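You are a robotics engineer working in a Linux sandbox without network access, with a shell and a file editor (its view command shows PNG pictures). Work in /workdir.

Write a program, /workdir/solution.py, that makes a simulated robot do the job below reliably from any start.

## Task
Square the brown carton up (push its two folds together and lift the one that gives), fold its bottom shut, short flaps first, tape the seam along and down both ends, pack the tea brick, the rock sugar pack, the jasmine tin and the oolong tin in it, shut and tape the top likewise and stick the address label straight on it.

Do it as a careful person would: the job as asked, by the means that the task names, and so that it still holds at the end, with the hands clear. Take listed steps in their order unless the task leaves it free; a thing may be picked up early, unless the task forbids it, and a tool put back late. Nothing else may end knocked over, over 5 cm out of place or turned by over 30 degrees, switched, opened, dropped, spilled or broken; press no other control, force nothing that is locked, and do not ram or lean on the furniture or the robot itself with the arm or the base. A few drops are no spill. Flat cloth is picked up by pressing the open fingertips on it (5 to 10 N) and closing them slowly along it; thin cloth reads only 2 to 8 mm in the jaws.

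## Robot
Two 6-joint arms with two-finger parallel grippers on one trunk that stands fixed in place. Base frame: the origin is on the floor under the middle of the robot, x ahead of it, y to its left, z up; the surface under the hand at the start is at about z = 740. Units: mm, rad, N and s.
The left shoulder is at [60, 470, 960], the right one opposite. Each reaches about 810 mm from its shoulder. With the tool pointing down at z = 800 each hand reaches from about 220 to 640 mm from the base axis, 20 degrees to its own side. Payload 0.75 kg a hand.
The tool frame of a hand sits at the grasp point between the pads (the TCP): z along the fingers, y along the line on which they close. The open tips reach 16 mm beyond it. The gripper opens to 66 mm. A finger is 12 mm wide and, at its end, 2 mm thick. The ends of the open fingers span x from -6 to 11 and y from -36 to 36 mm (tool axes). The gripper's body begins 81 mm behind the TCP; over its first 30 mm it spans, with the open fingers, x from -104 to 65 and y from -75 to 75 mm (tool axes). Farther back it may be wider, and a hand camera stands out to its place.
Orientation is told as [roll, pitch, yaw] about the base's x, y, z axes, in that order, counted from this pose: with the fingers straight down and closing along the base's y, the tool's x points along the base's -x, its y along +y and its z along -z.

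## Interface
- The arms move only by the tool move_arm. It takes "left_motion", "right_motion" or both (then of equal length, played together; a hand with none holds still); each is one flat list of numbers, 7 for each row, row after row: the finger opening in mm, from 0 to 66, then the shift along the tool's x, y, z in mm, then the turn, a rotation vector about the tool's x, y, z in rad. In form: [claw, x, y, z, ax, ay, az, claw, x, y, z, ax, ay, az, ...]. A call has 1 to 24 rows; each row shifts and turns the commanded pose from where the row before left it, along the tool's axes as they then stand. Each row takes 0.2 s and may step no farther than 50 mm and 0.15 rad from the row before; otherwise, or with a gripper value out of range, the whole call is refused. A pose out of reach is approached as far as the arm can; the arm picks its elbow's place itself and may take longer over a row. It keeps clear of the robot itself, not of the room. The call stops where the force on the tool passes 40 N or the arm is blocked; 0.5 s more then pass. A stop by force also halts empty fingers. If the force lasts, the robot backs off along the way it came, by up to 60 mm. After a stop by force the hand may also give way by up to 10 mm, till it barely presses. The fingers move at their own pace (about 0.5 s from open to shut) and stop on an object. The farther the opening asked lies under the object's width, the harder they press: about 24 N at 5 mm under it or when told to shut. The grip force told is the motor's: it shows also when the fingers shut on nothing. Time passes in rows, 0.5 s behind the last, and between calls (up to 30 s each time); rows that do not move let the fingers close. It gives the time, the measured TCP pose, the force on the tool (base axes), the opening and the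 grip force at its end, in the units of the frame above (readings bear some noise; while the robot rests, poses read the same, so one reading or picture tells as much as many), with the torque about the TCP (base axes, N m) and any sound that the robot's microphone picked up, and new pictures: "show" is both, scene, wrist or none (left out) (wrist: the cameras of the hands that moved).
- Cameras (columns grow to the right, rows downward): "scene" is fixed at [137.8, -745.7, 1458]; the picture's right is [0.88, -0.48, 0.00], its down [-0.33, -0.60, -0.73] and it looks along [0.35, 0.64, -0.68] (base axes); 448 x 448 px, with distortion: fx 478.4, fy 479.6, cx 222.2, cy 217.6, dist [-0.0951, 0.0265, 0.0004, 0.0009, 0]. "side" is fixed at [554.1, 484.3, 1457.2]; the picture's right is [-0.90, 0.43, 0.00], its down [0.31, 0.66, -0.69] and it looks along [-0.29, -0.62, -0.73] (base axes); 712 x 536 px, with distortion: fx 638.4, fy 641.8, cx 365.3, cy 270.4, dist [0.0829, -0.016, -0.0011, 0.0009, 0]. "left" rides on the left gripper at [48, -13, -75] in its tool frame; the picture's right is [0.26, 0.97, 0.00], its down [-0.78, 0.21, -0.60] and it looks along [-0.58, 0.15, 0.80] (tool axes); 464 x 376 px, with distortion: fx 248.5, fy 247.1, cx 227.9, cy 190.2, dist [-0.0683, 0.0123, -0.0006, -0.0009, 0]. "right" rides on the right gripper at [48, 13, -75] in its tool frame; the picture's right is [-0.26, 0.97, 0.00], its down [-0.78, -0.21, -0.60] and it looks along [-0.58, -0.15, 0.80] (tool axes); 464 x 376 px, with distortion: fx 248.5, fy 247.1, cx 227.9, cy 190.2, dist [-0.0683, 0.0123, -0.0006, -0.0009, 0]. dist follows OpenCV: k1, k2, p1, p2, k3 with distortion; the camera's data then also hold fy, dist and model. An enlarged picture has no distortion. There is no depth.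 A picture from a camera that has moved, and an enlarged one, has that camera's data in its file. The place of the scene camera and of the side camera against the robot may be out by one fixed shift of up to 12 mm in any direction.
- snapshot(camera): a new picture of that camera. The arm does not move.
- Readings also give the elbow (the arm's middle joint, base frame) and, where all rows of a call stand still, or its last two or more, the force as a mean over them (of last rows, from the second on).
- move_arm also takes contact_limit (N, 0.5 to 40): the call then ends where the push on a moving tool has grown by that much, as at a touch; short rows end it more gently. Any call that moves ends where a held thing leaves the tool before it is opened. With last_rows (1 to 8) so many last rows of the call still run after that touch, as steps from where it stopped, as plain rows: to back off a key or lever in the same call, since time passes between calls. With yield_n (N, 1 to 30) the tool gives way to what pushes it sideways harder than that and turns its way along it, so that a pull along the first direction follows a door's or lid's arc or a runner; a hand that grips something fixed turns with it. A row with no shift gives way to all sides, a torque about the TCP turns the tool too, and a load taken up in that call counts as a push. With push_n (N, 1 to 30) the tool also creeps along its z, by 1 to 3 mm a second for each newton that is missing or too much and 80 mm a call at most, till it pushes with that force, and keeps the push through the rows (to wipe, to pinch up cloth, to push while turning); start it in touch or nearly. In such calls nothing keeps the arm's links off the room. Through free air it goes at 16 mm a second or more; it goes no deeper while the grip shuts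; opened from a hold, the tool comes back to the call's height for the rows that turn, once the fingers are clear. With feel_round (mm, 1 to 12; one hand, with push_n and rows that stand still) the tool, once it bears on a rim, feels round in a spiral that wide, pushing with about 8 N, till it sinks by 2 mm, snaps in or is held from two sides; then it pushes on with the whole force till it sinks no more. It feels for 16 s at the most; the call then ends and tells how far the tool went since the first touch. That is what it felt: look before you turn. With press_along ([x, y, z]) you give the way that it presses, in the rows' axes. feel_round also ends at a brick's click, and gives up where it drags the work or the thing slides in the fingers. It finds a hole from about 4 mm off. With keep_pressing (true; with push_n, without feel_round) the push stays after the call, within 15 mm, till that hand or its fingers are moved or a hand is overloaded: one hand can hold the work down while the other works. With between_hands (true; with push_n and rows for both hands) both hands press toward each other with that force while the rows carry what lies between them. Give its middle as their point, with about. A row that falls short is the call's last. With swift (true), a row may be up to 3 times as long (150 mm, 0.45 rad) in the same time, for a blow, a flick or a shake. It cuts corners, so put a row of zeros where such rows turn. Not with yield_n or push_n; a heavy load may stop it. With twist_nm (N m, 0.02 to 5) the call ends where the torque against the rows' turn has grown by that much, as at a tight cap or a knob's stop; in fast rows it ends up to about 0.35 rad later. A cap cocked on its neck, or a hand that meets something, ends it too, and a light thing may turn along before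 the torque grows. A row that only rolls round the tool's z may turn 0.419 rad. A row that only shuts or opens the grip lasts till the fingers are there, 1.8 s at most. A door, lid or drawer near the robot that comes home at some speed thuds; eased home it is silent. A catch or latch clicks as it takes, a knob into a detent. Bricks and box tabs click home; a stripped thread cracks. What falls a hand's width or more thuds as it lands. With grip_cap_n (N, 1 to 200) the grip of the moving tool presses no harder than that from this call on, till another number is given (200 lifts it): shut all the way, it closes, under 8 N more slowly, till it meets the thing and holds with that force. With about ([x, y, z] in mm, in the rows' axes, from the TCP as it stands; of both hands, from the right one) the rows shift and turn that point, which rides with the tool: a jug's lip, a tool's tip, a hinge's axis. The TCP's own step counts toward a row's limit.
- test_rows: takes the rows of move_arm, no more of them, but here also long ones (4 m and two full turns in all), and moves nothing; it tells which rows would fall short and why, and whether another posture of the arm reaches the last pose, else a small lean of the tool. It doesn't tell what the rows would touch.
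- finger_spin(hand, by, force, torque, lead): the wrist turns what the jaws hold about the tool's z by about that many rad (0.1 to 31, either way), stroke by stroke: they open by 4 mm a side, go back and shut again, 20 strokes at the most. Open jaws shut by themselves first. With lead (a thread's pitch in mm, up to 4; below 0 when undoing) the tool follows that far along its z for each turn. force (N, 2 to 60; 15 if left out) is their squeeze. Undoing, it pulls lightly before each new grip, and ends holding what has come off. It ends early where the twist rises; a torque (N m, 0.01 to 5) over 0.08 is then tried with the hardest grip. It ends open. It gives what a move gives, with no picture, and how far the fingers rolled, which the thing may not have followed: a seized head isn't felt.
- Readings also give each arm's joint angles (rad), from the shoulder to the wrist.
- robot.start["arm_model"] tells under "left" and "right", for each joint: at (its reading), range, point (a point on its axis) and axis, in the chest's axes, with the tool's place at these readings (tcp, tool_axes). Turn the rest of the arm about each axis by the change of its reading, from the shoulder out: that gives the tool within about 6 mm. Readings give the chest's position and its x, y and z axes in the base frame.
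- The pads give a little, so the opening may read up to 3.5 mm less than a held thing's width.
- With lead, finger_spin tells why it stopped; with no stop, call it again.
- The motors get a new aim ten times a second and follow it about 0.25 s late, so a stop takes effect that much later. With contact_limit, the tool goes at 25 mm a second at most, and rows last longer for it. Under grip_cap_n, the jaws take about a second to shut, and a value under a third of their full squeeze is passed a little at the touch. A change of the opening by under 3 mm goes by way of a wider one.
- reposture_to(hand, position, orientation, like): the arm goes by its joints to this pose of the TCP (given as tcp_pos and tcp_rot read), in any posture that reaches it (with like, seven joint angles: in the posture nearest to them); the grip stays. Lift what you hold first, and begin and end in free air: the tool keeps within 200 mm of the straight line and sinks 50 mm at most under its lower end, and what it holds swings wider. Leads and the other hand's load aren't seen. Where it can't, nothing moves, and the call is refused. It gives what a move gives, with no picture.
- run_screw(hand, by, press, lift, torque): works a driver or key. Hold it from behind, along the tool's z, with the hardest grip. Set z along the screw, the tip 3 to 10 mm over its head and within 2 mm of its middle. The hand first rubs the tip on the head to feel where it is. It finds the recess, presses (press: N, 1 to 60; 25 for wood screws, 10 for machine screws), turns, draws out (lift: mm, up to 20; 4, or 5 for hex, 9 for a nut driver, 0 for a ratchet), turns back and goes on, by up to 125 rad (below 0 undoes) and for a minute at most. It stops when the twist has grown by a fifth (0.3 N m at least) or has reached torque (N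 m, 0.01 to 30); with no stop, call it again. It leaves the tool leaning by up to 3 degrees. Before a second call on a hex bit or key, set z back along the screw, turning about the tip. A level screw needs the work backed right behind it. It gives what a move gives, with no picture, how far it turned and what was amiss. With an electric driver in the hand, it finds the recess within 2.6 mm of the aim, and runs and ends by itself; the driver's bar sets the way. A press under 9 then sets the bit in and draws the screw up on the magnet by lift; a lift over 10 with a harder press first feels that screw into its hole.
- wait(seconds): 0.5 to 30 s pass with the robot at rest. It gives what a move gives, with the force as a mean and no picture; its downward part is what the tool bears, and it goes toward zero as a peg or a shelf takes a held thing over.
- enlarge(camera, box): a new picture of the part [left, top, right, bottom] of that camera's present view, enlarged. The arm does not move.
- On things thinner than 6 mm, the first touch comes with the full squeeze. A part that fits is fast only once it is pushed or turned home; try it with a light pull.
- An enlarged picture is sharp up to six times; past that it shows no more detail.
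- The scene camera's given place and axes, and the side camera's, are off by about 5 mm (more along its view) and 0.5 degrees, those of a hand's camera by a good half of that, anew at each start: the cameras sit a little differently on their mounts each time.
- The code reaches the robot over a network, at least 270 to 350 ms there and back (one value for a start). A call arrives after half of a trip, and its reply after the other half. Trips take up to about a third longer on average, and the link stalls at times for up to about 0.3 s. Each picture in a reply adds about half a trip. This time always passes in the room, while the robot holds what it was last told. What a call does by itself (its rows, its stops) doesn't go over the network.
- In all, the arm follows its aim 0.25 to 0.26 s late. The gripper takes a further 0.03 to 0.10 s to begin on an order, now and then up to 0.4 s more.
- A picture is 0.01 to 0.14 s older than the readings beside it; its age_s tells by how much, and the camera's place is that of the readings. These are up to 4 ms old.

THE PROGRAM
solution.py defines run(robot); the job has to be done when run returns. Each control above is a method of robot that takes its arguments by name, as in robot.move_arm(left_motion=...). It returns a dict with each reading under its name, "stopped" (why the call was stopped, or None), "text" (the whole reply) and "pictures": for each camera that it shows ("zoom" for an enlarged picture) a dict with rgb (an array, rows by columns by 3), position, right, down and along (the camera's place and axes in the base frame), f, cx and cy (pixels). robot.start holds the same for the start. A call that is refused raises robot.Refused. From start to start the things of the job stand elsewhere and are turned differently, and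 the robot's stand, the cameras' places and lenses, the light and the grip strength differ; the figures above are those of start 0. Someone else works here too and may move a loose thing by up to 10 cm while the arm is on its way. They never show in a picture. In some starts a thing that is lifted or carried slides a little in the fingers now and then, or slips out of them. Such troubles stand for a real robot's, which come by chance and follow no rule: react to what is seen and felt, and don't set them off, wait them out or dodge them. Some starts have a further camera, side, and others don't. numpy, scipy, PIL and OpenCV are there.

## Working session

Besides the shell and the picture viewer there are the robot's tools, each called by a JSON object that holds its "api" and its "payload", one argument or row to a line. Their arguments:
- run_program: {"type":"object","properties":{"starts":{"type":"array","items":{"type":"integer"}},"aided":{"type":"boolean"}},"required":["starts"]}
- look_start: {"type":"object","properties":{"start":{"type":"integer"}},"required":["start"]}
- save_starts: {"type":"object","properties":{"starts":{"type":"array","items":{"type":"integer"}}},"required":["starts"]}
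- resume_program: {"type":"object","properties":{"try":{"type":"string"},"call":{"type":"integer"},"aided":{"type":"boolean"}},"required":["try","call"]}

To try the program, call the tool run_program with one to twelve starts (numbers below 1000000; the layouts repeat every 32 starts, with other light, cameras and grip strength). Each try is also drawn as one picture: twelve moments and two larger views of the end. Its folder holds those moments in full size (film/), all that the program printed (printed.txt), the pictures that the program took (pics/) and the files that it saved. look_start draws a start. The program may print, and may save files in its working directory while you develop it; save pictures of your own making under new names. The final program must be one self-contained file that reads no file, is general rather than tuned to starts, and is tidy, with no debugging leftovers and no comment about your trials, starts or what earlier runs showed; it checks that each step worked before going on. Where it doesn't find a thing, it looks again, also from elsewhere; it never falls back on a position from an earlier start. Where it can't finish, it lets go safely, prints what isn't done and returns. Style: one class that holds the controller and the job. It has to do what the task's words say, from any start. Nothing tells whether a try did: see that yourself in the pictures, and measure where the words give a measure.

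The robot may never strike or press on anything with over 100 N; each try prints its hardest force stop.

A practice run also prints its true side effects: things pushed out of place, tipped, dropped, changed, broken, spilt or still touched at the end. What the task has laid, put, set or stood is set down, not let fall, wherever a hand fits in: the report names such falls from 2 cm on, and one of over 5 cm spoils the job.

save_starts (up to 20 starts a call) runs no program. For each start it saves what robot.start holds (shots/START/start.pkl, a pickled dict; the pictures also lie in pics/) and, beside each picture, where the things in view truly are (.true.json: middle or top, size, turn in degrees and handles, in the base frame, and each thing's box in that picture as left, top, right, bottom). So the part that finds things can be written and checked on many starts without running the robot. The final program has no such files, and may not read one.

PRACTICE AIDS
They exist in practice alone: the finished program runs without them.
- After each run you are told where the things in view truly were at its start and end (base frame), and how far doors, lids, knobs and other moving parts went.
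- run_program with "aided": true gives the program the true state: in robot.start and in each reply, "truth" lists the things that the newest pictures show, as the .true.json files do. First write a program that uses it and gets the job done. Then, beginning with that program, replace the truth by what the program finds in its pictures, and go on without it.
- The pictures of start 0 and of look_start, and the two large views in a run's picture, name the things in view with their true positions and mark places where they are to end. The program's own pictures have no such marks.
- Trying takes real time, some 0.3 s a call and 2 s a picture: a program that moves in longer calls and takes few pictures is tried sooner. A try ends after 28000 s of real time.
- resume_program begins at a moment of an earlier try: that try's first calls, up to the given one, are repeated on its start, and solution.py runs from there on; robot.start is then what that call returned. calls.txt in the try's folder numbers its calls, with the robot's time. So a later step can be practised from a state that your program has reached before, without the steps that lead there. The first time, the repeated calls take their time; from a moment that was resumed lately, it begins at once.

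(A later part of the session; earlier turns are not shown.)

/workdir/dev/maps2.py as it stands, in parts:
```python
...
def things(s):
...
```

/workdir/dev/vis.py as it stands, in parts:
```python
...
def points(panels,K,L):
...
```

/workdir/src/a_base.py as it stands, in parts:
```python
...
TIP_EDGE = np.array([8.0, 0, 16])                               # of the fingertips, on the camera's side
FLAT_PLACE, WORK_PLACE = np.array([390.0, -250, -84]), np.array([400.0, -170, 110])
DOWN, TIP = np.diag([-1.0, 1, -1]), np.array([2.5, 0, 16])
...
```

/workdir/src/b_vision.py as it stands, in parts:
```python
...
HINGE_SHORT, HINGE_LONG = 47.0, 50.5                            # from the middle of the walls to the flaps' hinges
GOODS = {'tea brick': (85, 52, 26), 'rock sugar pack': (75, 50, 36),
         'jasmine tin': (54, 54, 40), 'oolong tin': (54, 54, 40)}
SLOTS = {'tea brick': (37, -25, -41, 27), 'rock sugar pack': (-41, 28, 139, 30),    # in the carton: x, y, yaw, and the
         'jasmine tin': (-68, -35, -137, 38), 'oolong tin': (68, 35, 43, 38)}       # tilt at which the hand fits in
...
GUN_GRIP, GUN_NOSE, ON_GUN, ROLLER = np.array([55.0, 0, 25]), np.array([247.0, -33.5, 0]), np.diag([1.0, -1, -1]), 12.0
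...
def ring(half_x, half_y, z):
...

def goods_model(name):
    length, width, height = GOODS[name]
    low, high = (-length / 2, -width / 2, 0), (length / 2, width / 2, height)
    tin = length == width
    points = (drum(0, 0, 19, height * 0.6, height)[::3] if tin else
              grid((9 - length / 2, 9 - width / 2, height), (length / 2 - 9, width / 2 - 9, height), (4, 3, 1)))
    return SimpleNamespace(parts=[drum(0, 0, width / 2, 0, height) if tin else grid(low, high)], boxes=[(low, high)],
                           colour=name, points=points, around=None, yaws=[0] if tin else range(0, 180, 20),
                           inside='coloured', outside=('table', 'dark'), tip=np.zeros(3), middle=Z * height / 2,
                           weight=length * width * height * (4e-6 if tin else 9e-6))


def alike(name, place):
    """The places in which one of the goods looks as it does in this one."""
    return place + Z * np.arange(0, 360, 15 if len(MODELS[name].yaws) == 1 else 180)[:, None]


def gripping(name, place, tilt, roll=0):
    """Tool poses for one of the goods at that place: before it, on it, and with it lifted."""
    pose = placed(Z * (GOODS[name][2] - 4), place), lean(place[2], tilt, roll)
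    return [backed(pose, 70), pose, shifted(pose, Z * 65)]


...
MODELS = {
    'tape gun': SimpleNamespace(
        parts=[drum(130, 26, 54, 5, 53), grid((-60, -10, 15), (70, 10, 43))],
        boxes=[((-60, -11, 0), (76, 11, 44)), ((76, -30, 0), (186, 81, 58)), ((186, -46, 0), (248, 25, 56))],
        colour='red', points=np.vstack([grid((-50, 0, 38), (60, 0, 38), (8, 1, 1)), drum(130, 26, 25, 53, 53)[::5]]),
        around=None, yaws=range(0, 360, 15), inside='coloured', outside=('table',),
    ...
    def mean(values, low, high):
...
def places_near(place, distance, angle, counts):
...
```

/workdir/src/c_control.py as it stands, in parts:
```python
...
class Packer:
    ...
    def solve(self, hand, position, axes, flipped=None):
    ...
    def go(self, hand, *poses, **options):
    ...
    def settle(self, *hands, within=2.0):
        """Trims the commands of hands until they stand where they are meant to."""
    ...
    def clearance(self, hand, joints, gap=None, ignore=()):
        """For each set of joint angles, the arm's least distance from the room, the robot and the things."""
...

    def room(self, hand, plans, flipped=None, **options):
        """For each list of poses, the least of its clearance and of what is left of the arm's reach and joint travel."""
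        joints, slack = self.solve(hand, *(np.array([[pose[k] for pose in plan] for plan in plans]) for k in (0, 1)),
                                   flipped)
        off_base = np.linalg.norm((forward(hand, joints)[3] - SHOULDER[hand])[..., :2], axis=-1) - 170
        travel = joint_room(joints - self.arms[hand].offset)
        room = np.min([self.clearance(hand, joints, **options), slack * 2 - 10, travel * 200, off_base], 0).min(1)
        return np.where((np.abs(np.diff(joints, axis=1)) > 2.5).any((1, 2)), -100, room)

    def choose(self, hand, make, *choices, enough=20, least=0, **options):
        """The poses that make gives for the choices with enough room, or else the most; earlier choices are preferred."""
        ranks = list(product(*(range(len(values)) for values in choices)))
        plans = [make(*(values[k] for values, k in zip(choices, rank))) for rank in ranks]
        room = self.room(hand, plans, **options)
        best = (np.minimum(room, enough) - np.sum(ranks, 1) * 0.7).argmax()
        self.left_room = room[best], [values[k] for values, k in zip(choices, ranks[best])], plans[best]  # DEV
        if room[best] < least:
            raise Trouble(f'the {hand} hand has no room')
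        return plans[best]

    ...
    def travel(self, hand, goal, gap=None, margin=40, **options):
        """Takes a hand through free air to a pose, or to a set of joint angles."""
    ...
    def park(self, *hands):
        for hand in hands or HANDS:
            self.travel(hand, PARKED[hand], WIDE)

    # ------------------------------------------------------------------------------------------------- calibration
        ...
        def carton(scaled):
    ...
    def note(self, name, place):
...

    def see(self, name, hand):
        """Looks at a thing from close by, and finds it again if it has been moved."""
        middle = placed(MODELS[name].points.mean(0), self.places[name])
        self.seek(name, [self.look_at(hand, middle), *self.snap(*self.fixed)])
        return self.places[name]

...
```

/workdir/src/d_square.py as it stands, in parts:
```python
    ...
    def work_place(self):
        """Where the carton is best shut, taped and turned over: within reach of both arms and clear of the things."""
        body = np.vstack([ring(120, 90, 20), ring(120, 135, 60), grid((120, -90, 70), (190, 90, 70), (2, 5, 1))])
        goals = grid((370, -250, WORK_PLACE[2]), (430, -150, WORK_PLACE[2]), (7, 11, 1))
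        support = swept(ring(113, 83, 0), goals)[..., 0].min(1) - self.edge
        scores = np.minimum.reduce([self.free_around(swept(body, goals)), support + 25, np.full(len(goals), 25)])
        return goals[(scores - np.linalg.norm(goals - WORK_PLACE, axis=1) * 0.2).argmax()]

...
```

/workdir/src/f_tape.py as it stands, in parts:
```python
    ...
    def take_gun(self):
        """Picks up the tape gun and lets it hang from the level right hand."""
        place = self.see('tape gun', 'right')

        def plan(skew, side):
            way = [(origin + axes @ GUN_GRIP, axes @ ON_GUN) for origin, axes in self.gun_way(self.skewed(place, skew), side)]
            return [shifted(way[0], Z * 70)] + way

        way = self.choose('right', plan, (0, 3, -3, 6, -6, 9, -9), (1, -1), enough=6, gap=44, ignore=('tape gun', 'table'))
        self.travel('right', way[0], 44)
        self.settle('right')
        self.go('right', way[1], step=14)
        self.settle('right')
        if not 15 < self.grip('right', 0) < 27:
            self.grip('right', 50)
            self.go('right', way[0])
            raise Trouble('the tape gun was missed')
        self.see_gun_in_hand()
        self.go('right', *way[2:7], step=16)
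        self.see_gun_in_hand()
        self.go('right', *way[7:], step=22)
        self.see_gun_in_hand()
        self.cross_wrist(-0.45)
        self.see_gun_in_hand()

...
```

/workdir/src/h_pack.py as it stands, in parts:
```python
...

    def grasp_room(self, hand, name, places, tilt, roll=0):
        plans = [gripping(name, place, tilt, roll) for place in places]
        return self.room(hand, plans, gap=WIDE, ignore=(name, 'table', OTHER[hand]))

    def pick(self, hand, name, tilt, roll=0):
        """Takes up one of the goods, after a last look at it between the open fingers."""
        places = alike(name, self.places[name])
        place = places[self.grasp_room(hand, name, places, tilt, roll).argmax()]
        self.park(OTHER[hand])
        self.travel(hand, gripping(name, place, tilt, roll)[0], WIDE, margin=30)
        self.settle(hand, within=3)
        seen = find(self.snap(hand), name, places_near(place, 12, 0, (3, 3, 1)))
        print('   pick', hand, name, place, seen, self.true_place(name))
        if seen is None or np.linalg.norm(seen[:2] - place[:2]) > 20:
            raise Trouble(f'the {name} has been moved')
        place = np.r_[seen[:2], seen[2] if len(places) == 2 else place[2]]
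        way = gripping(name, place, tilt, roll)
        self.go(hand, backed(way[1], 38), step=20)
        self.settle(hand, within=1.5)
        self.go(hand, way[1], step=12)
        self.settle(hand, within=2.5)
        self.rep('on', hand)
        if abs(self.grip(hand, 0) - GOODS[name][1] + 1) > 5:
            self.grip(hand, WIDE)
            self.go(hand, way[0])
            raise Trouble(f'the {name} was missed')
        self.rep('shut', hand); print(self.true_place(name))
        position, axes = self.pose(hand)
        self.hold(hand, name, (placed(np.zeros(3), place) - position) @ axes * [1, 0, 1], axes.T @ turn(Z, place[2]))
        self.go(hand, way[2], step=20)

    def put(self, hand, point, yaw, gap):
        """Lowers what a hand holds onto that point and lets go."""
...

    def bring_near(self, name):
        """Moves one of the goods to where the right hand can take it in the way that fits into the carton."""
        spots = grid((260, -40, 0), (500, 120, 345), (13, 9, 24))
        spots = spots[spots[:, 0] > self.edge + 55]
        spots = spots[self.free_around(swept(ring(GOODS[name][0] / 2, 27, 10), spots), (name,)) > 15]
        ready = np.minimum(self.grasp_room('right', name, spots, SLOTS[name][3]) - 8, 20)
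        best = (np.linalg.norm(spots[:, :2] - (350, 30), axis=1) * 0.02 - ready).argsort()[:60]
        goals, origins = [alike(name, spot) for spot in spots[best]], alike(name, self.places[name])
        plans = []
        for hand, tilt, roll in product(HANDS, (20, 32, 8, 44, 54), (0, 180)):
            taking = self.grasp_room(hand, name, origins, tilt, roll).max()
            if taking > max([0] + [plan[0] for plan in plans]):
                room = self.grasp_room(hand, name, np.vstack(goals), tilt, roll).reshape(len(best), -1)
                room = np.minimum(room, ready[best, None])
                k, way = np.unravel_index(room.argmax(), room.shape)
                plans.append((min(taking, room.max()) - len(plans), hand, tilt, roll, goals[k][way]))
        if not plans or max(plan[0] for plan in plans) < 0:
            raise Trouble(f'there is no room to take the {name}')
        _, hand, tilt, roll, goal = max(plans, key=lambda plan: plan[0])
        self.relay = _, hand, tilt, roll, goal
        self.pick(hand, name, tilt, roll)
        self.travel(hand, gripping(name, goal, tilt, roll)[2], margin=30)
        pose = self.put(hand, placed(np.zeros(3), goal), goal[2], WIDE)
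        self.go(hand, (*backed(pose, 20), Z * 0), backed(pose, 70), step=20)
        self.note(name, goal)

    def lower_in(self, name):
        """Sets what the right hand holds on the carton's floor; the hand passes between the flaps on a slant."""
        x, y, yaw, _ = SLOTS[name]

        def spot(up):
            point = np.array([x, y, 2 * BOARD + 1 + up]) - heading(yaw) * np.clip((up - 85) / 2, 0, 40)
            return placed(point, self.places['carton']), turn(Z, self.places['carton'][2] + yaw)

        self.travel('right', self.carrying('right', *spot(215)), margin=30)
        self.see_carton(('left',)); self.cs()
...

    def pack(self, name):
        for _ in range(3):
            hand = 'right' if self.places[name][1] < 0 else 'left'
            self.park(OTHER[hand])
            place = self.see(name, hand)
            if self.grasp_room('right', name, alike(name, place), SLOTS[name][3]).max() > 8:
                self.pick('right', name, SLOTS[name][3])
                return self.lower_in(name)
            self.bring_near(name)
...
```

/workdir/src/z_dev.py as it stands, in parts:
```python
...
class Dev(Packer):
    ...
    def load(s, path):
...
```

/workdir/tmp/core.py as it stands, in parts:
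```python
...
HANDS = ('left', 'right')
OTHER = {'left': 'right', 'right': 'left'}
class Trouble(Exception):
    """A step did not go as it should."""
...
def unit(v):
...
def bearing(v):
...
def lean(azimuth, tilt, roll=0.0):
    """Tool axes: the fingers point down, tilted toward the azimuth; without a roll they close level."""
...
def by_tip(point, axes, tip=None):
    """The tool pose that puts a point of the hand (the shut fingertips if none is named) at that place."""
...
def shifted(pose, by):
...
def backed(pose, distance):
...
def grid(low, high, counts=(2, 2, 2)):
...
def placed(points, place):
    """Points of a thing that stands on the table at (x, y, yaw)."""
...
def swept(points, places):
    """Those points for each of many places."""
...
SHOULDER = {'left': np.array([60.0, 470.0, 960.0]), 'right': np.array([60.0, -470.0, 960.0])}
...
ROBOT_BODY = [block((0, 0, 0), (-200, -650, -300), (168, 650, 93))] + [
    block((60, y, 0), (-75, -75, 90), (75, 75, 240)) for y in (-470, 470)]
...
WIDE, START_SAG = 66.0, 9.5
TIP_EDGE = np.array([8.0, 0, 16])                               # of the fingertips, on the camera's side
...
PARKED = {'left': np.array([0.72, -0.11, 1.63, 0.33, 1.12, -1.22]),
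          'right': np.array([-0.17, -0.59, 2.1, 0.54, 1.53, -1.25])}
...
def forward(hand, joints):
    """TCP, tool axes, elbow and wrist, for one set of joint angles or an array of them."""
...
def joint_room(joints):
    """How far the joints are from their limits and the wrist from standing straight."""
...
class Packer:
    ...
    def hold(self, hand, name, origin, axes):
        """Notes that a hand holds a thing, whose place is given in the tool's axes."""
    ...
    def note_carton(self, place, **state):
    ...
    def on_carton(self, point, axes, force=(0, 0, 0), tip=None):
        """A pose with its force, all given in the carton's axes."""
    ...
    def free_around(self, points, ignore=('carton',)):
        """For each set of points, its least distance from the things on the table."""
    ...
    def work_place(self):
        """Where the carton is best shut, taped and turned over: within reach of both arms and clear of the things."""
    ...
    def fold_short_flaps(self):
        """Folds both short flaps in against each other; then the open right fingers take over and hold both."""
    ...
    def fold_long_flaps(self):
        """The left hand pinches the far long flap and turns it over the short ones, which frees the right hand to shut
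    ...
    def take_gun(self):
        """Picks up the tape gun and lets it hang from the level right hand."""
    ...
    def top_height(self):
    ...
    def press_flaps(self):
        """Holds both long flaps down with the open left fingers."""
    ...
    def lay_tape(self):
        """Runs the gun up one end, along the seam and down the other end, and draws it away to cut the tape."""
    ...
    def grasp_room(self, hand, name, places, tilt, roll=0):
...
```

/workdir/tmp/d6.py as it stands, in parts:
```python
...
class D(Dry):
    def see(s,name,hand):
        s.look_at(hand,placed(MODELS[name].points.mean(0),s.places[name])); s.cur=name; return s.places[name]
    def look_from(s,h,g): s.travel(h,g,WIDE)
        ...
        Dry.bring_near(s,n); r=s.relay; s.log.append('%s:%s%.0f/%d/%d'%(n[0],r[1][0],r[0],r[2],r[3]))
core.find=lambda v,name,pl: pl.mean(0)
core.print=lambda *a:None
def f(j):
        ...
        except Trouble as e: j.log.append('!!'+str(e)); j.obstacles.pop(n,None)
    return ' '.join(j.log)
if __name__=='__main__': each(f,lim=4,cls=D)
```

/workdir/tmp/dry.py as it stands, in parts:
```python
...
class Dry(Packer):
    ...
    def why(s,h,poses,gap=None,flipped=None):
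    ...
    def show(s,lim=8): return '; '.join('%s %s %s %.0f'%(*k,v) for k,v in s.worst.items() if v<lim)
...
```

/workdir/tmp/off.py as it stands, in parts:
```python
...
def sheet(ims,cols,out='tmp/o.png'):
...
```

```bash
cd /workdir; cat > tmp/d7.py <<'EOF'
from d6 import *
def draw_map(j):
    im=np.full((330,400,3),255,np.uint8); f=lambda p:(int((450-p[1])*.5),int((800-p[0])*.5))
    for k,b in list(j.obstacles.items())+[('body',ROBOT_BODY[:1])]:
        for c,R,h in b:
            P=c+(np.array([[1,1,0],[1,-1,0],[-1,-1,0],[-1,1,0]])*h)@R.T
            cv2.polylines(im,[np.array([f(p) for p in P])],True,(0,0,0) if k not in GOODS else (200,0,0),1)
        cv2.putText(im,k[0],f(b[0][0]),0,.45,(0,0,255))
    cv2.line(im,f((j.edge,500)),f((j.edge,-500)),(0,160,0))
    return im
ims=[]
for n in (6,13,16,17,29,1,18,20,26):
    j=D(n); j.note_carton(j.work_place(),lying=False,sealed=True,flaps=[0]*4); name='tea brick'; ims.append(draw_map(j)); cv2.putText(ims[-1],str(n),(360,20),0,.6,(0,0,0))
    o=alike(name,j.places[name]); T=max((j.grasp_room(h,name,o,t,r).max(),h,t,r) for h,t,r in product(HANDS,(20,32,8,44,54),(0,180)))
    spots = grid((260, -40, 0), (500, 120, 345), (13, 9, 24)); spots = spots[spots[:, 0] > j.edge + 55]
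    spots = spots[j.free_around(swept(ring(GOODS[name][0] / 2, 27, 10), spots), (name,)) > 15]
    r=j.grasp_room('right', name, spots, SLOTS[name][3]); print(n,j.places[name],'take %.0f'%T[0],T[1:],'ready %.0f'%r.max(),spots[r.argmax()],(r>12).sum())
sheet(ims,3)
EOF
OMP_NUM_THREADS=1 python3 tmp/d7.py
```

```text
6 [483.  78. -19.] take 22 ('left', 20, 0) ready -1 [480.  60.  45.] 0
13 [460. 129. 175.] take 54 ('left', 8, 0) ready 6 [420.  20. 345.] 0
16 [494.  77.   1.] take 34 ('left', 8, 180) ready 6 [340.   0. 330.] 0
17 [ 618. -106. -179.] take -7 ('right', 32, 0) ready 18 [380. 100.  60.] 17
29 [596. -23. -87.] take -53 ('right', 44, 180) ready 5 [420.  20. 345.] 0
1 [ 422.  230. -153.] take 13 ('left', 8, 0) ready 8 [420.  40.   0.] 0
18 [577. 103.  90.] take 1 ('left', 54, 180) ready 34 [380.  60.  15.] 32
20 [459.  28.  38.] take 0 ('left', 8, 180) ready 18 [400. 100.  60.] 19
26 [399. -20.  44.] take 2 ('left', 20, 0) ready 21 [360. -20. 345.] 23
```

View /workdir/tmp/o.png

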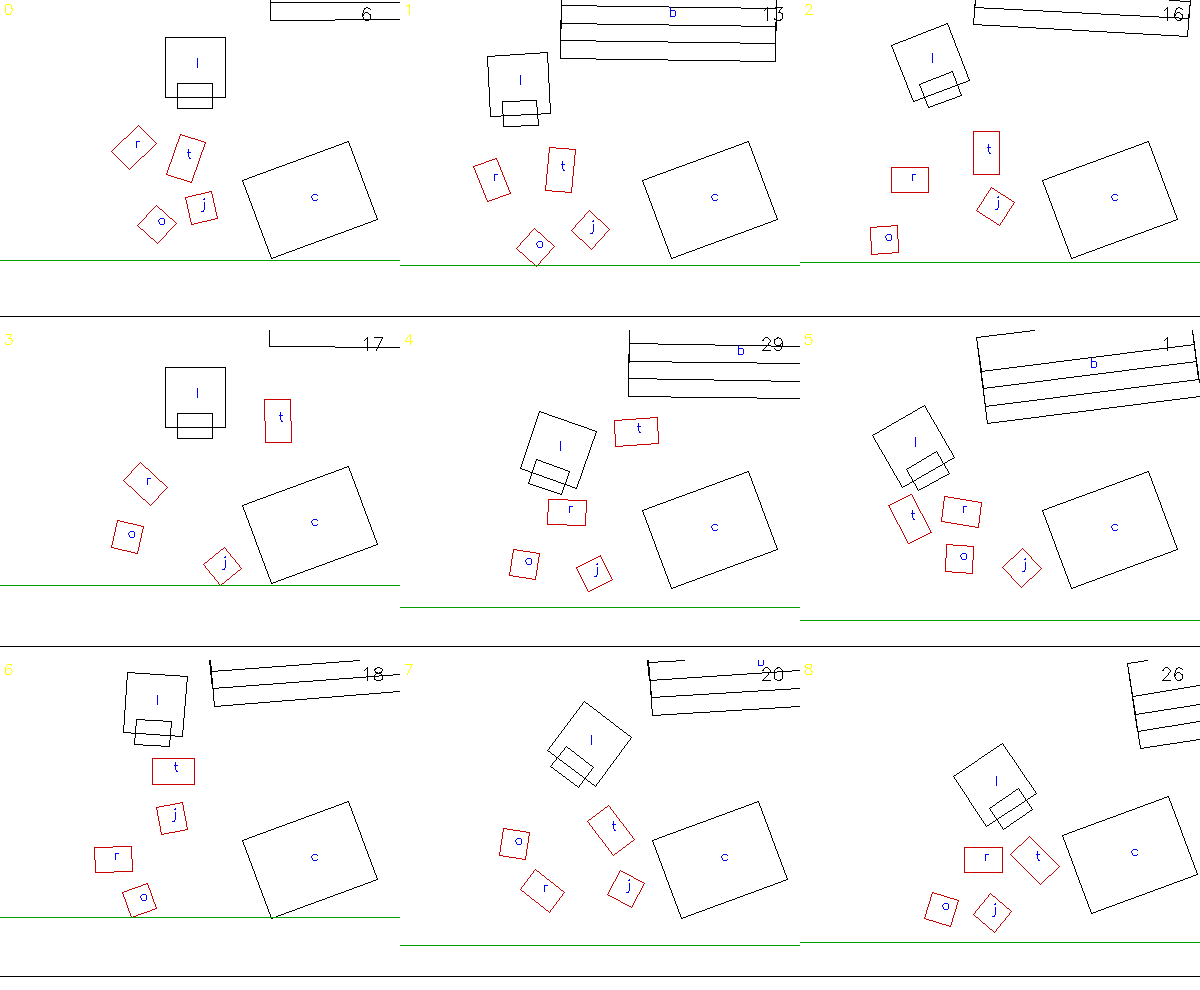

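```bash
cd /workdir; python3 - <<'EOF'
p='src/h_pack.py'; s=open(p).read()
a=s.index("    def grasp_room"); b=s.index("    def pick")
s=s[:a]+'''    def grasp_room(self, hand, name, places, tilt, roll=0):
        """The room for a hand at a thing in each of those places, and in all that look alike."""
        plans = [gripping(name, same, tilt, roll) for place in places for same in alike(name, place)]
        return self.room(hand, plans, gap=WIDE, ignore=(name, 'table', OTHER[hand])).reshape(len(places), -1)

    def free_places(self, name, places):
        """Tells which of the places are on the table and clear of the other things."""
        rim = ring(GOODS[name][0] / 2, GOODS[name][1] / 2, 10) * (0.85 if is_round(name) else 1)
        return (places[:, 0] > self.edge + 45) & (self.free_around(swept(rim, places), (name,)) > 8)

'''+s[b:]
s=s.replace("""        places = alike(name, self.places[name])
        place = places[self.grasp_room(hand, name, places, tilt, roll).argmax()]
""","""        place = alike(name, self.places[name])[self.grasp_room(hand, name, [self.places[name]], tilt, roll).argmax()]
""").replace("seen[2] if len(places) == 2 else place[2]]","place[2] if is_round(name) else seen[2]]")
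a=s.index("    def bring_near"); b=s.index("    def lower_in")
s=s[:a]+'''    def slide_goods(self, name):
        """Slides a thing that no hand can take, under two fingertips, to where one can."""
        place = self.places[name]
        goals = places_near(place, 80, 0 if is_round(name) else 50, (9, 9, 1 if is_round(name) else 7))
        goals = goals[np.all([self.free_places(name, place + (goals - place) * t) for t in (0.4, 0.7, 1)], 0)]
        rooms = [self.grasp_room(hand, name, goals, tilt).max(1) for hand, tilt in product(HANDS, (12, 30))]
        merit = np.minimum(np.max(rooms, 0), 22) - np.linalg.norm(goals - place, axis=1) * 0.05

        def plan(hand, goal, swing, tilt):
            ahead = bearing(np.r_[place[:2], 0] - SHOULDER[hand]) + swing
            way = [by_tip(placed(Z * GOODS[name][2], place + change), lean(ahead + change[2], tilt), TIP_EDGE)
                   for change in np.linspace(0, goal - place, 4)]
            return [shifted(way[0], Z * 35), *way, shifted(way[-1], Z * 35)]

        options = list(product(HANDS, goals[np.argsort(-merit)[:25]], (0, 20, -20, 40, -40), (30, 42, 54)))
        rooms = [self.room(hand, [plan(*option) for option in options if option[0] == hand], gap=26,
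                           ignore=(name, OTHER[hand])) for hand in HANDS]
        best = (np.minimum(rooms, 14) - np.linspace(0, 8, len(options) // 2)).argmax()
        if np.ravel(rooms)[best] < 0:
            raise Trouble(f'there is no room to take the {name}')
        hand, way = options[best][0], plan(*options[best])
        self.relay = np.ravel(rooms)[best], options[best]
        self.park(OTHER[hand])
        self.travel(hand, way[0], 26, margin=30)
        self.settle(hand)
        self.go(hand, (*way[1], -Z * 5), (*way[2], unit(way[2][0] - way[1][0]) * 2 - Z * 5), *way[3:5], step=9)
        self.go(hand, (*way[5], Z * 0), step=15)
        self.note(name, options[best][1])

    def carry(self, name, goals):
        """Moves one of the goods to the first of the goals that leaves room, or at least to where it can be taken."""
        plans = []
        for hand, tilt, roll in product(HANDS, (20, 32, 8, 44), (0, 180)):
            taking = min(self.grasp_room(hand, name, [self.places[name]], tilt, roll).max(), 16) - len(plans) * 0.5
            if taking > max([4] + [plan[0] for plan in plans]):
                room = np.minimum(self.grasp_room(hand, name, goals, tilt, roll), taking)
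                k, way = np.unravel_index(room.argmax(), room.shape)
                plans.append((room.max(), hand, tilt, roll, alike(name, goals[k])[way]))
        room, hand, tilt, roll, goal = max(plans, key=lambda plan: plan[0], default=[0] * 5)
        if room < 4:
            return self.slide_goods(name)
        self.relay = room, hand, tilt, roll, goal
        self.pick(hand, name, tilt, roll)
        self.travel(hand, gripping(name, goal, tilt, roll)[2], margin=30)
        pose = self.put(hand, placed(np.zeros(3), goal), goal[2], WIDE)
        self.go(hand, (*backed(pose, 20), Z * 0), backed(pose, 70), step=20)
        self.note(name, goal)

    def bring_near(self, name):
        """A step toward a place where the right hand can take a thing in the way that fits into the carton."""
        spots = grid((260, -40, 0), (500, 120, 165), (13, 9, 1 if is_round(name) else 12))
        spots = spots[self.free_places(name, spots)]
        room = self.grasp_room('right', name, spots, SLOTS[name][3]).max(1)
        if (room > 14).sum() > 2:
            return self.carry(name, spots[np.argsort(-room)[:min(25, (room > 14).sum())]])
        others = [other for other in GOODS if other in self.obstacles and other != name]
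        if not others:
            raise Trouble(f'there is no room to pass the {name} on')
        name = min(others, key=lambda other: np.linalg.norm(self.places[other][:2] - (370, 0)))
        self.see(name)
        spots = grid((300, 200, -30), (460, 360, -30), (5, 5, 1))
        self.carry(name, spots[self.free_places(name, spots)])

'''+s[b:]
a=s.index("    def pack(")
s=s[:a]+'''    def pack(self, name):
        for _ in range(6):
            if self.grasp_room('right', name, [self.see(name)], SLOTS[name][3]).max() > 6:
                self.pick('right', name, SLOTS[name][3])
                return self.lower_in(name)
            self.bring_near(name)
        raise Trouble(f'the {name} cannot be brought within reach')
'''
open(p,'w').write(s)
p='src/b_vision.py'; s=open(p).read()
s=s.replace("np.arange(0, 360, 15 if len(MODELS[name].yaws) == 1 else 180)","np.arange(0, 360, 20 if is_round(name) else 180)")
s=s.replace("def goods_model(name):","def is_round(name):\n    return GOODS[name][0] == GOODS[name][1]\n\n\ndef goods_model(name):").replace("tin = length == width","tin = is_round(name)")
s=s.replace("boxes=[(low, high)],\n                           colour=name","boxes=[(low, high)],\n                           colour=name")
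open(p,'w').write(s)
p='src/c_control.py'; s=open(p).read()
s=s.replace('''    def see(self, name, hand):
        """Looks at a thing from close by, and finds it again if it has been moved."""
        middle = placed(MODELS[name].points.mean(0), self.places[name])
''','''    def see(self, name):
        """Looks at a thing from close by, and finds it again if it has been moved."""
        middle = placed(MODELS[name].points.mean(0), self.places[name])
        hand = 'left' if middle[1] > -60 else 'right'
        self.park(OTHER[hand])
''')
s=s.replace('''        for hand in hands or HANDS:
            self.travel(hand, PARKED[hand], WIDE)''','''        for hand in hands or HANDS:
            if np.any(self.arms[hand].goal != PARKED[hand]):
                self.travel(hand, PARKED[hand], WIDE)''')
a=s.index("    def room("); b=s.index("    def choose")
s=s[:a]+'''    def room(self, hand, plans, flipped=None, **options):
        """For each list of poses, the least of its clearance and of what is left of the arm's reach and joint travel."""
        joints, slack = self.solve(hand, *(np.array([[pose[k] for pose in plan] for plan in plans]) for k in (0, 1)),
                                   flipped)
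        off_base = np.linalg.norm((forward(hand, joints)[3] - SHOULDER[hand])[..., :2], axis=-1) - 170
        room = np.min([slack * 2 - 10, joint_room(joints - self.arms[hand].offset) * 200, off_base], 0).min(1)
        room[(np.abs(np.diff(joints, axis=1)) > 2.5).any((1, 2))] = -100
        usable = room >= min(0, room.max())
        room[usable] = np.minimum(room[usable], self.clearance(hand, joints[usable], **options).min(1))
        return room

'''+s[b:]
open(p,'w').write(s)
p='src/f_tape.py'; s=open(p).read(); s=s.replace("self.see('tape gun', 'right')","self.see('tape gun')"); open(p,'w').write(s)
p='tmp/d6.py'; s=open(p).read()
s=s.replace("def see(s,name,hand):\n","def see(s,name):\n        hand='left' if s.places[name][1]>-60 else 'right'; s.park(OTHER[hand]); s.held={name}\n")
a=s.index("    def bring_near"); b=s.index("core.find")
s=s[:a]+'''    def slide_goods(s,n):
        Dry.slide_goods(s,n); r=s.relay; s.log.append('SLIDE %s:%s%.0f %s %d/%d'%(n[0],r[1][0][0],r[0],r[1][1].round(),*r[1][2:])); s.relay=None
    def carry(s,n,g):
        Dry.carry(s,n,g); r=s.relay
        if r: s.log.append('%s:%s%.0f/%d/%d'%(n[0],r[1][0],r[0],r[2],r[3])+('away' if r[4][1]>150 else ''))
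'''+s[b:]
open(p,'w').write(s)
EOF
time OMP_NUM_THREADS=1 python3 tmp/d6.py
```

```text
0 t:l16/20/180 r:l13/44/180 j:l16/20/0 | 
1 j:l16/20/0away t:l13/8/0 r:l16/20/0 j:l16/20/0 | 
2 t:l16/20/0 r:l16/20/0 | 
3 t:l14/8/180 r:l16/20/0 o:l16/20/0 | 
4 r:l16/20/0 j:l16/20/0 o:l16/20/0 | 
5 t:l16/20/0 r:l16/20/0 o:l16/20/0 | 
6 j:l16/20/0away t:l16/20/0 r:l16/20/0 j:l16/20/0 | 
7 t:l16/20/0 r:l16/20/0 j:l16/20/0 o:r5/32/0 | 
8 t:l16/20/0 r:l16/20/0 o:l16/20/0 | 
9 j:l16/20/180away t:l16/20/0 j:l16/20/0 o:l16/20/0 | 
10 t:l16/20/0 r:l16/20/0 o:l16/20/0 | 
11 t:l16/20/0 o:l16/20/0 | 
12 t:l16/20/0 r:l16/20/0 o:l16/20/0 | pick l label -0
13 j:l16/20/0away t:l16/20/0 r:l16/20/0 j:l16/20/0 | 
14 t:l16/20/180 r:l16/20/0 | 
15 j:l16/20/0away t:l16/20/0 r:l16/20/0 j:l16/20/0 o:l16/20/0 | 
16 j:l16/20/0away t:l16/20/0 r:l16/20/0 j:l16/20/0 o:l16/20/0 | 
17 SLIDE t:r12 [ 658. -186. -129.] -20/30 r:l16/20/0 o:l16/20/0 | 
18 SLIDE t:l26 [557. 183. 107.] 0/30 t:l16/20/0 r:l16/20/0 j:l16/20/0 | 
19 t:l16/20/0 r:l7/20/0 o:l16/20/0 | pick l label -2
20 SLIDE t:l26 [439.  28.  55.] 0/30 t:l16/20/0 r:l16/20/0 o:l16/20/0 | 
21 t:l16/20/0 r:l16/20/0 j:l16/20/0 o:l16/20/0 | 
22 t:l16/8/0 r:l16/20/0 o:l16/20/0 | 
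23 j:l16/20/180away t:l15/8/180 r:l16/20/0 j:l16/20/0 o:r5/32/0 | 
24 t:l13/20/0 r:l16/20/0 | 
25 t:l16/20/0 r:l16/20/0 o:l16/20/0 | 
26 SLIDE t:l20 [379. -20.  61.] 0/30 t:l15/20/0 | 
27 t:l16/20/0 r:l16/20/0 | 
28 t:l15/8/0 r:l16/20/0 | 
29 j:l16/20/0away !!there is no room to take the tea brick r:l5/20/0 j:l16/20/0 o:l16/20/0 | pick l label 2
30 t:l16/20/0 r:l16/20/0 o:l16/20/0 | 
31 t:l16/20/0 r:l16/20/0 o:l16/20/0 | 
real	1m39.440s
user	3m6.579s
sys	0m6.065s
```

```bash
cd /workdir; python3 - <<'EOF'
p='src/b_vision.py'; s=open(p).read()
s=s.replace('''before it, on it, and with it lifted."""''','''coming up to it, on it, and lifting it."""''')
s=s.replace("return [backed(pose, 70), pose, shifted(pose, Z * 65)]","return [backed(pose, 70), backed(pose, 38), pose, shifted(pose, Z * 32), shifted(pose, Z * 65)]")
open(p,'w').write(s)
p='src/h_pack.py'; s=open(p).read()
s=s.replace("self.go(hand, backed(way[1], 38), step=20)","self.go(hand, way[1], step=20)").replace("self.go(hand, way[1], step=12)","self.go(hand, way[2], step=12)").replace("        self.go(hand, way[2], step=20)","        self.go(hand, way[-1], step=20)").replace("gripping(name, goal, tilt, roll)[2]","gripping(name, goal, tilt, roll)[-1]")
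open(p,'w').write(s)
EOF
cat > tmp/d7.py <<'EOF'
from d6 import *
j=D(29); j.note_carton(j.work_place(),lying=False,sealed=True,flaps=[0]*4); name='tea brick'; place=j.places[name]; print(j.places)
goals = places_near(place, 80, 50, (9, 9, 7))
goals = goals[np.all([j.free_places(name, place + (goals - place) * t) for t in (0.4, 0.7, 1)], 0)]
rooms = np.array([j.grasp_room(hand, name, goals, tilt).max(1) for hand, tilt in product(HANDS, (12, 30))])
for k in np.argsort(-rooms.max(0))[:6]: print(goals[k],rooms[:,k])
for h in HANDS:
  for sw in (-30,0,30):
    for t in (30,42,54):
      j.why(h,[by_tip(placed(Z*26,place),lean(bearing(np.r_[place[:2],0]-SHOULDER[h])+sw,t),TIP_EDGE)],26)
EOF
OMP_NUM_THREADS=1 python3 tmp/d7.py | sed 's/\[[-0-9., ]*\] \[[-0-9., ]*\] sl/sl/'
```

```text
{'carton': array([ 400., -170.,  110.]), 'tea brick': array([596., -23., -87.]), 'rock sugar pack': array([435., 116., -93.]), 'jasmine tin': array([313.,  61., 118.]), 'oolong tin': array([331., 201.,  -8.]), 'label': array([529., 144., -19.]), 'tape gun': array([ 384.2, -584.4,   17. ]), 'board': array([ 667.9, -222.7,   -0.6])}
[516.  -23.  -70.3] [-71.6   4.8 -49.1 -31.7]
[ 556.   -83.  -120.3] [-266.1 -237.9    3.5  -25.7]
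[ 576. -103. -137.] [-348.2 -360.9    2.9  -28.1]
[536.  -23.  -53.7] [ -92.6    2.4 -102.9 -101.8]
[ 576. -103.  -87.] [-282.1 -193.2  -36.9   -0.2]
[536.  17. -87.] [ -59.7   -0.4 -111.4  -44.1]
slack -37 jr -0.18 base 606 {'tea brick': 0, 'label': -1}
slack -7 jr -0.23 base 605 {'tea brick': 0, 'label': -20}
slack 15 jr -0.07 base 587 {'tea brick': 0, 'label': -27}
slack -21 jr -0.19 base 606 {'tea brick': 0, 'label': 9}
slack 15 jr -0.02 base 590 {'tea brick': 0, 'label': 7}
slack 44 jr -0.09 base 558 {'tea brick': 0, 'label': -8}
slack -37 jr -0.18 base 606 {'tea brick': 0, 'label': 20}
slack -7 jr -0.23 base 605 {'carton': 16, 'tea brick': 0, 'label': 9}
slack 15 jr -0.07 base 587 {'carton': 11, 'tea brick': 0, 'label': 10}
slack -7 jr -0.19 base 606 {'carton': -1, 'tea brick': 0}
slack 23 jr 0.03 base 582 {'carton': -18, 'tea brick': 0}
slack 45 jr 0.08 base 557 {'carton': -48, 'tea brick': 0}
slack 9 jr -0.03 base 597 {'carton': 9, 'tea brick': 0}
slack 46 jr 0.14 base 560 {'carton': -13, 'tea brick': 0}
slack 74 jr -0.21 base 528 {'carton': -44, 'tea brick': 0}
slack -7 jr -0.19 base 606 {'carton': 1, 'tea brick': 0}
slack 23 jr 0.03 base 582 {'carton': -7, 'tea brick': 0}
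slack 45 jr 0.08 base 557 {'carton': -30, 'tea brick': 0}
```

```bash
cd /workdir; cat tmp/d3.py | head -20; cat > tmp/d8.py <<'EOF'
from d6 import *
class E(D):
    def see_gun_in_hand(s): s.hold('right','tape gun',*by_tip(np.zeros(3),ON_GUN,GUN_GRIP))
    def opening(s,h): return 20 if h=='right' and s.arms[h].load.name!='x' and 'tape gun' in s.held else 3
    def gun_rep(s): pass
    def cross_wrist(s,bend):
        a=s.arms['right']; a.goal=a.ordered=np.r_[a.goal[:3],0,bend,0]
if __name__=='__main__':
  for P in ((400,-170,110),(380,-200,110),(375,-215,110),(370,-230,110),(420,-210,110),(390,-200,118),(380,-220,118)):
    j=E(2)
    for n in GOODS: del j.obstacles[n]
    j.note_carton(P,lying=False,sealed=True,flaps=[0]*4); e=''
    try: j.fold_short_flaps(); j.fold_long_flaps(); j.park(); j.take_gun(); j.press_flaps(); j.lay_tape()
    except Trouble as x: e='!! %s @%s'%(x,[fr.name for fr in traceback.extract_tb(x.__traceback__)][1:4])
    j.worst={k:v for k,v in j.worst.items() if 'gun' not in k[0] and 'travel' not in k[0]}
    print(P,e,j.show(22))
EOF
OMP_NUM_THREADS=1 python3 tmp/d8.py
```

```text
from dry import *
class D(Dry):
    def see(s,name,hand): return s.places[name]
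    def see_gun_in_hand(s): s.hold('right','tape gun',*by_tip(np.zeros(3),ON_GUN,GUN_GRIP))
    def grip(s,h,g): s.arms[h].gap=g; return 22
    def cross_wrist(s,b): s.arms['right'].goal=np.r_[s.arms['right'].goal[:3],0,b,0]; s.arms['right'].ordered=s.arms['right'].goal
def f(j):
    j.note_carton(j.work_place(),lying=False); P=j.places['tape gun']; j.held={'tape gun'}
    j.take_gun(); a=j.left_room[:2]; q=j.solve('right',*j.left_room[2][-1],False)[0]; j.return_gun(P); return '%s %.0f %s %.0f %s %s'%(P.round(),*a,*j.left_room[:2],q.round(2).tolist())
each(f,lim=10,cls=D)
(400, -170, 110)  fold_short_flaps  arms 21; fold_short_flaps l joint 6; fold_long_flaps l joint 8; fold_long_flaps  arms 10; press_flaps l joint 9; lay_tape r body -23; lay_tape r joint 20; lay_tape  arms 17; lay_tape l joint 9
(380, -200, 110) !! a pose is out of the left arm's reach @['fold_short_flaps', 'travel'] 
(375, -215, 110) !! a pose is out of the left arm's reach @['fold_short_flaps', 'travel'] 
(370, -230, 110) !! a pose is out of the left arm's reach @['fold_short_flaps', 'travel'] 
(420, -210, 110)  fold_short_flaps r joint 20; fold_short_flaps  arms 21; fold_short_flaps l joint 13; fold_long_flaps l joint 16; fold_long_flaps  arms 10; fold_long_flaps r base 16; press_flaps l joint 20; lay_tape r body -23; lay_tape  arms 16; lay_tape l joint 20
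(390, -200, 118) !! a pose is out of the left arm's reach @['fold_short_flaps', 'travel'] 
(380, -220, 118) !! a pose is out of the left arm's reach @['fold_short_flaps', 'travel'] 
```

```bash
cd /workdir; cat > tmp/d9.py <<'EOF'
from d6 import *
j=D(2)
for sealed in (False,True):
  for P in ((400,-170,110),(380,-200,110),(375,-215,110),(420,-210,110),(385,-215,100)):
    j.note_carton(P,lying=False,sealed=sealed,flaps=[0]*4); top=j.top_height(); o=[]
    for t in (36,42,50):
        Q=[j.solve('left',*j.on_carton(p,lean(180,t))[:2]) for p in ((140,3,top+55),(58,3,top-12),(86,-81,top+43),(70,0,top))]
        q=np.array([a for a,b in Q]); o.append('t%d q5 %.2f..%.2f q2 %.2f sl %.0f q4 %.1f..%.1f'%(t,q[:,4].min(),q[:,4].max(),q[:,1].max(),min(b for a,b in Q),q[:,3].min(),q[:,3].max()))
    print(sealed,P,' | '.join(o))
EOF
OMP_NUM_THREADS=1 python3 tmp/d9.py
```

```text
False (400, -170, 110) t36 q5 0.76..0.96 q2 0.75 sl 37 q4 0.1..0.2 | t42 q5 0.59..0.77 q2 0.69 sl 57 q4 0.2..0.3 | t50 q5 0.36..0.55 q2 0.64 sl 83 q4 0.4..0.6
False (380, -200, 110) t36 q5 0.78..0.99 q2 0.83 sl 26 q4 0.1..0.2 | t42 q5 0.61..0.79 q2 0.76 sl 47 q4 0.1..0.3 | t50 q5 0.38..0.55 q2 0.70 sl 72 q4 0.3..0.5
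False (375, -215, 110) t36 q5 0.81..1.04 q2 0.90 sl 18 q4 0.1..0.2 | t42 q5 0.62..0.81 q2 0.81 sl 38 q4 0.1..0.2 | t50 q5 0.39..0.56 q2 0.74 sl 64 q4 0.2..0.4
False (420, -210, 110) t36 q5 0.86..1.27 q2 1.06 sl -4 q4 0.1..0.2 | t42 q5 0.68..0.94 q2 0.90 sl 16 q4 0.2..0.3 | t50 q5 0.45..0.67 q2 0.81 sl 41 q4 0.3..0.4
False (385, -215, 100) t36 q5 0.91..1.30 q2 1.06 sl -14 q4 0.2..0.3 | t42 q5 0.74..1.09 q2 0.96 sl 5 q4 0.3..0.4 | t50 q5 0.55..0.80 q2 0.81 sl 29 q4 0.6..0.7
True (400, -170, 110) t36 q5 0.54..0.74 q2 0.84 sl 57 q4 0.2..0.3 | t42 q5 0.38..0.57 q2 0.80 sl 76 q4 0.3..0.4 | t50 q5 0.21..0.40 q2 0.77 sl 99 q4 0.8..1.0
True (380, -200, 110) t36 q5 0.56..0.77 q2 0.91 sl 43 q4 0.1..0.2 | t42 q5 0.39..0.58 q2 0.86 sl 62 q4 0.2..0.4 | t50 q5 0.18..0.38 q2 0.82 sl 84 q4 0.5..0.7
True (375, -215, 110) t36 q5 0.59..0.80 q2 0.96 sl 32 q4 0.1..0.2 | t42 q5 0.41..0.61 q2 0.90 sl 51 q4 0.2..0.3 | t50 q5 0.19..0.39 q2 0.86 sl 73 q4 0.4..0.6
True (420, -210, 110) t36 q5 0.65..0.94 q2 1.07 sl 14 q4 0.1..0.2 | t42 q5 0.47..0.72 q2 0.98 sl 33 q4 0.2..0.3 | t50 q5 0.27..0.49 q2 0.92 sl 56 q4 0.5..0.7
True (385, -215, 100) t36 q5 0.70..1.07 q2 1.07 sl 5 q4 0.3..0.4 | t42 q5 0.55..0.84 q2 0.96 sl 22 q4 0.4..0.5 | t50 q5 0.41..0.63 q2 0.91 sl 44 q4 0.7..0.9
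```

```bash
cd /workdir; sed -i 's/for P in ((400,-170,110).*/for P in ((385,-215,100),(390,-210,102),(400,-215,104),(395,-195,98),(410,-205,102),(380,-225,104)):/' tmp/d8.py; OMP_NUM_THREADS=1 python3 tmp/d8.py
python3 - <<'EOF'
p='/workdir/src/d_square.py'; s=open(p).read()
s=s.replace("""        goals = grid((370, -250, WORK_PLACE[2]), (430, -150, WORK_PLACE[2]), (7, 11, 1))
""","""        best, low, high = WORK_PLACES[self.carton.sealed]
        goals = grid((*low, best[2]), (*high, best[2]), (7, 11, 1))
""").replace("goals - WORK_PLACE,","goals - best,")
open(p,'w').write(s)
p='/workdir/src/a_base.py'; s=open(p).read()
s=s.replace("FLAT_PLACE, WORK_PLACE = np.array([390.0, -250, -84]), np.array([400.0, -170, 110])","""FLAT_PLACE = np.array([390.0, -250, -84])
WORK_PLACES = [((400, -170, 110), (370, -250), (430, -150)),    # for the bottom and the top: the best, and its bounds
               ((390, -210, 102), (380, -230), (410, -180))]""")
open(p,'w').write(s)
p='/workdir/src/h_pack.py'; s=open(p).read()
s=s.replace("grid((260, -40, 0), (500, 120, 165), (13, 9,","grid((260, -80, 0), (500, 100, 165), (13, 10,").replace("(370, 0)","(370, -20)")
open(p,'w').write(s)
p='/workdir/tmp/d6.py'; s=open(p).read()
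s=s.replace("    j.note_carton(j.work_place()","    j.carton.sealed=True; j.note_carton(j.work_place()").replace("return ' '.join(j.log)","return str(j.places['carton'][:2])+' '.join(j.log)")
open(p,'w').write(s)
EOF
time OMP_NUM_THREADS=1 python3 tmp/d6.py
```

```text
(385, -215, 100)  fold_short_flaps  arms 21; fold_long_flaps l joint 7; fold_long_flaps  arms 10; lay_tape r body -23; lay_tape r joint 19; lay_tape r base -6; lay_tape  arms -10; lay_tape l joint 16; lay_tape l reach 20
(390, -210, 102)  fold_short_flaps  arms 21; fold_long_flaps l joint 6; fold_long_flaps  arms 10; lay_tape r body -23; lay_tape r joint 20; lay_tape r base 6; lay_tape  arms -3; lay_tape l joint 21
(400, -215, 104)  fold_short_flaps  arms 21; fold_short_flaps l joint 22; fold_long_flaps l joint 9; fold_long_flaps  arms 10; lay_tape r body -23; lay_tape r base 21; lay_tape  arms 3; lay_tape l joint 20
(395, -195, 98)  fold_short_flaps  arms 21; fold_long_flaps l joint -1; fold_long_flaps  arms 10; lay_tape r body -23; lay_tape r joint 9; lay_tape r base -1; lay_tape  arms -24; lay_tape l joint 13; lay_tape l reach 16
(410, -205, 102)  fold_short_flaps  arms 21; fold_long_flaps l joint 7; fold_long_flaps  arms 10; lay_tape r body -23; lay_tape r joint 18; lay_tape  arms -10; lay_tape l joint 14; lay_tape l reach 18
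(380, -225, 104)  fold_short_flaps  arms 21; fold_short_flaps l joint 18; fold_long_flaps l joint 11; fold_long_flaps  arms 10; fold_long_flaps r base 11; lay_tape r body -23; lay_tape r base -1; lay_tape  arms 10
0 [ 390. -210.]t:l16/20/0 r:l14/44/180 | 
1 [ 390. -210.]t:l13/8/0 r:l16/20/0 | 
2 [ 395. -210.]t:l16/20/0 r:l16/20/0 | 
3 [ 395. -210.]t:l16/20/0 r:l16/20/0 o:l16/20/0 | 
4 [ 390. -210.]r:l16/20/0 j:l16/20/0 o:l16/20/0 | 
5 [ 390. -210.]t:l16/20/0 r:l16/20/0 o:l16/20/0 | 
6 [ 390. -210.]j:l16/20/0away t:l16/20/0 r:l16/20/0 j:l16/20/0 | 
7 [ 390. -210.]t:l16/20/0 r:l16/20/0 j:l16/20/0 | 
8 [ 390. -210.]t:l16/20/0 r:l16/20/0 o:l16/20/0 | 
9 [ 390. -210.]t:l16/20/0 o:l16/20/0 | 
10 [ 390. -210.]t:l16/20/0 r:l16/20/0 o:l16/20/0 | 
11 [ 390. -210.]t:l16/20/0 o:l16/20/0 | 
12 [ 390. -210.]t:l16/20/0 r:l16/20/0 o:l16/20/0 | pick l label -0
13 [ 390. -210.]t:l16/20/0 r:l16/20/0 | 
14 [ 390. -215.]t:l16/20/180 r:l16/20/0 | 
15 [ 390. -210.]t:l16/20/0 r:l16/20/0 o:l16/20/0 | 
16 [ 390. -210.]j:l16/20/0away t:l16/20/0 r:l16/20/0 j:l16/20/0 o:l16/20/0 | 
17 [ 395. -210.]SLIDE t:r21 [ 598. -166. -146.] 0/30 t:r10/20/0 r:l16/20/0 o:l16/20/0 | 
18 [ 390. -210.]SLIDE t:l26 [557. 183. 107.] 0/30 t:l16/20/0 r:l16/20/0 j:l16/20/0 | 
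19 [ 390. -210.]t:l16/20/0 SLIDE r:l17 [ 471.  118. -122.] 0/30 r:l16/20/0 o:l16/20/0 | 
20 [ 390. -210.]t:r5/20/0 r:l16/20/0 o:l16/20/0 | 
21 [ 390. -210.]t:l16/20/0 r:l16/20/0 j:l16/20/0 o:l16/20/0 | 
22 [ 390. -210.]t:l16/8/0 r:l16/20/0 o:l16/20/0 | 
23 [ 390. -210.]t:l16/20/0 r:l16/20/0 | 
24 [ 390. -210.]t:l13/20/0 r:l16/20/0 | 
25 [ 395. -210.]t:l16/20/0 r:l16/20/0 o:l16/20/0 | 
26 [ 390. -210.]SLIDE t:l20 [379. -20.  61.] 0/30 t:l14/8/180 | 
27 [ 390. -210.]t:l16/20/0 r:l16/20/0 | 
28 [ 390. -210.]t:l15/8/0 r:l16/20/0 | 
29 [ 390. -210.]!!there is no room to take the tea brick SLIDE r:r22 [ 415.   96. -110.] 0/42 o:l16/20/0 | 
30 [ 390. -210.]t:l16/20/0 r:l16/20/0 o:l16/20/0 | 
31 [ 390. -210.]t:l16/20/0 r:l16/20/0 o:l16/20/0 | 
real	1m26.958s
user	2m44.726s
sys	0m5.277s
```

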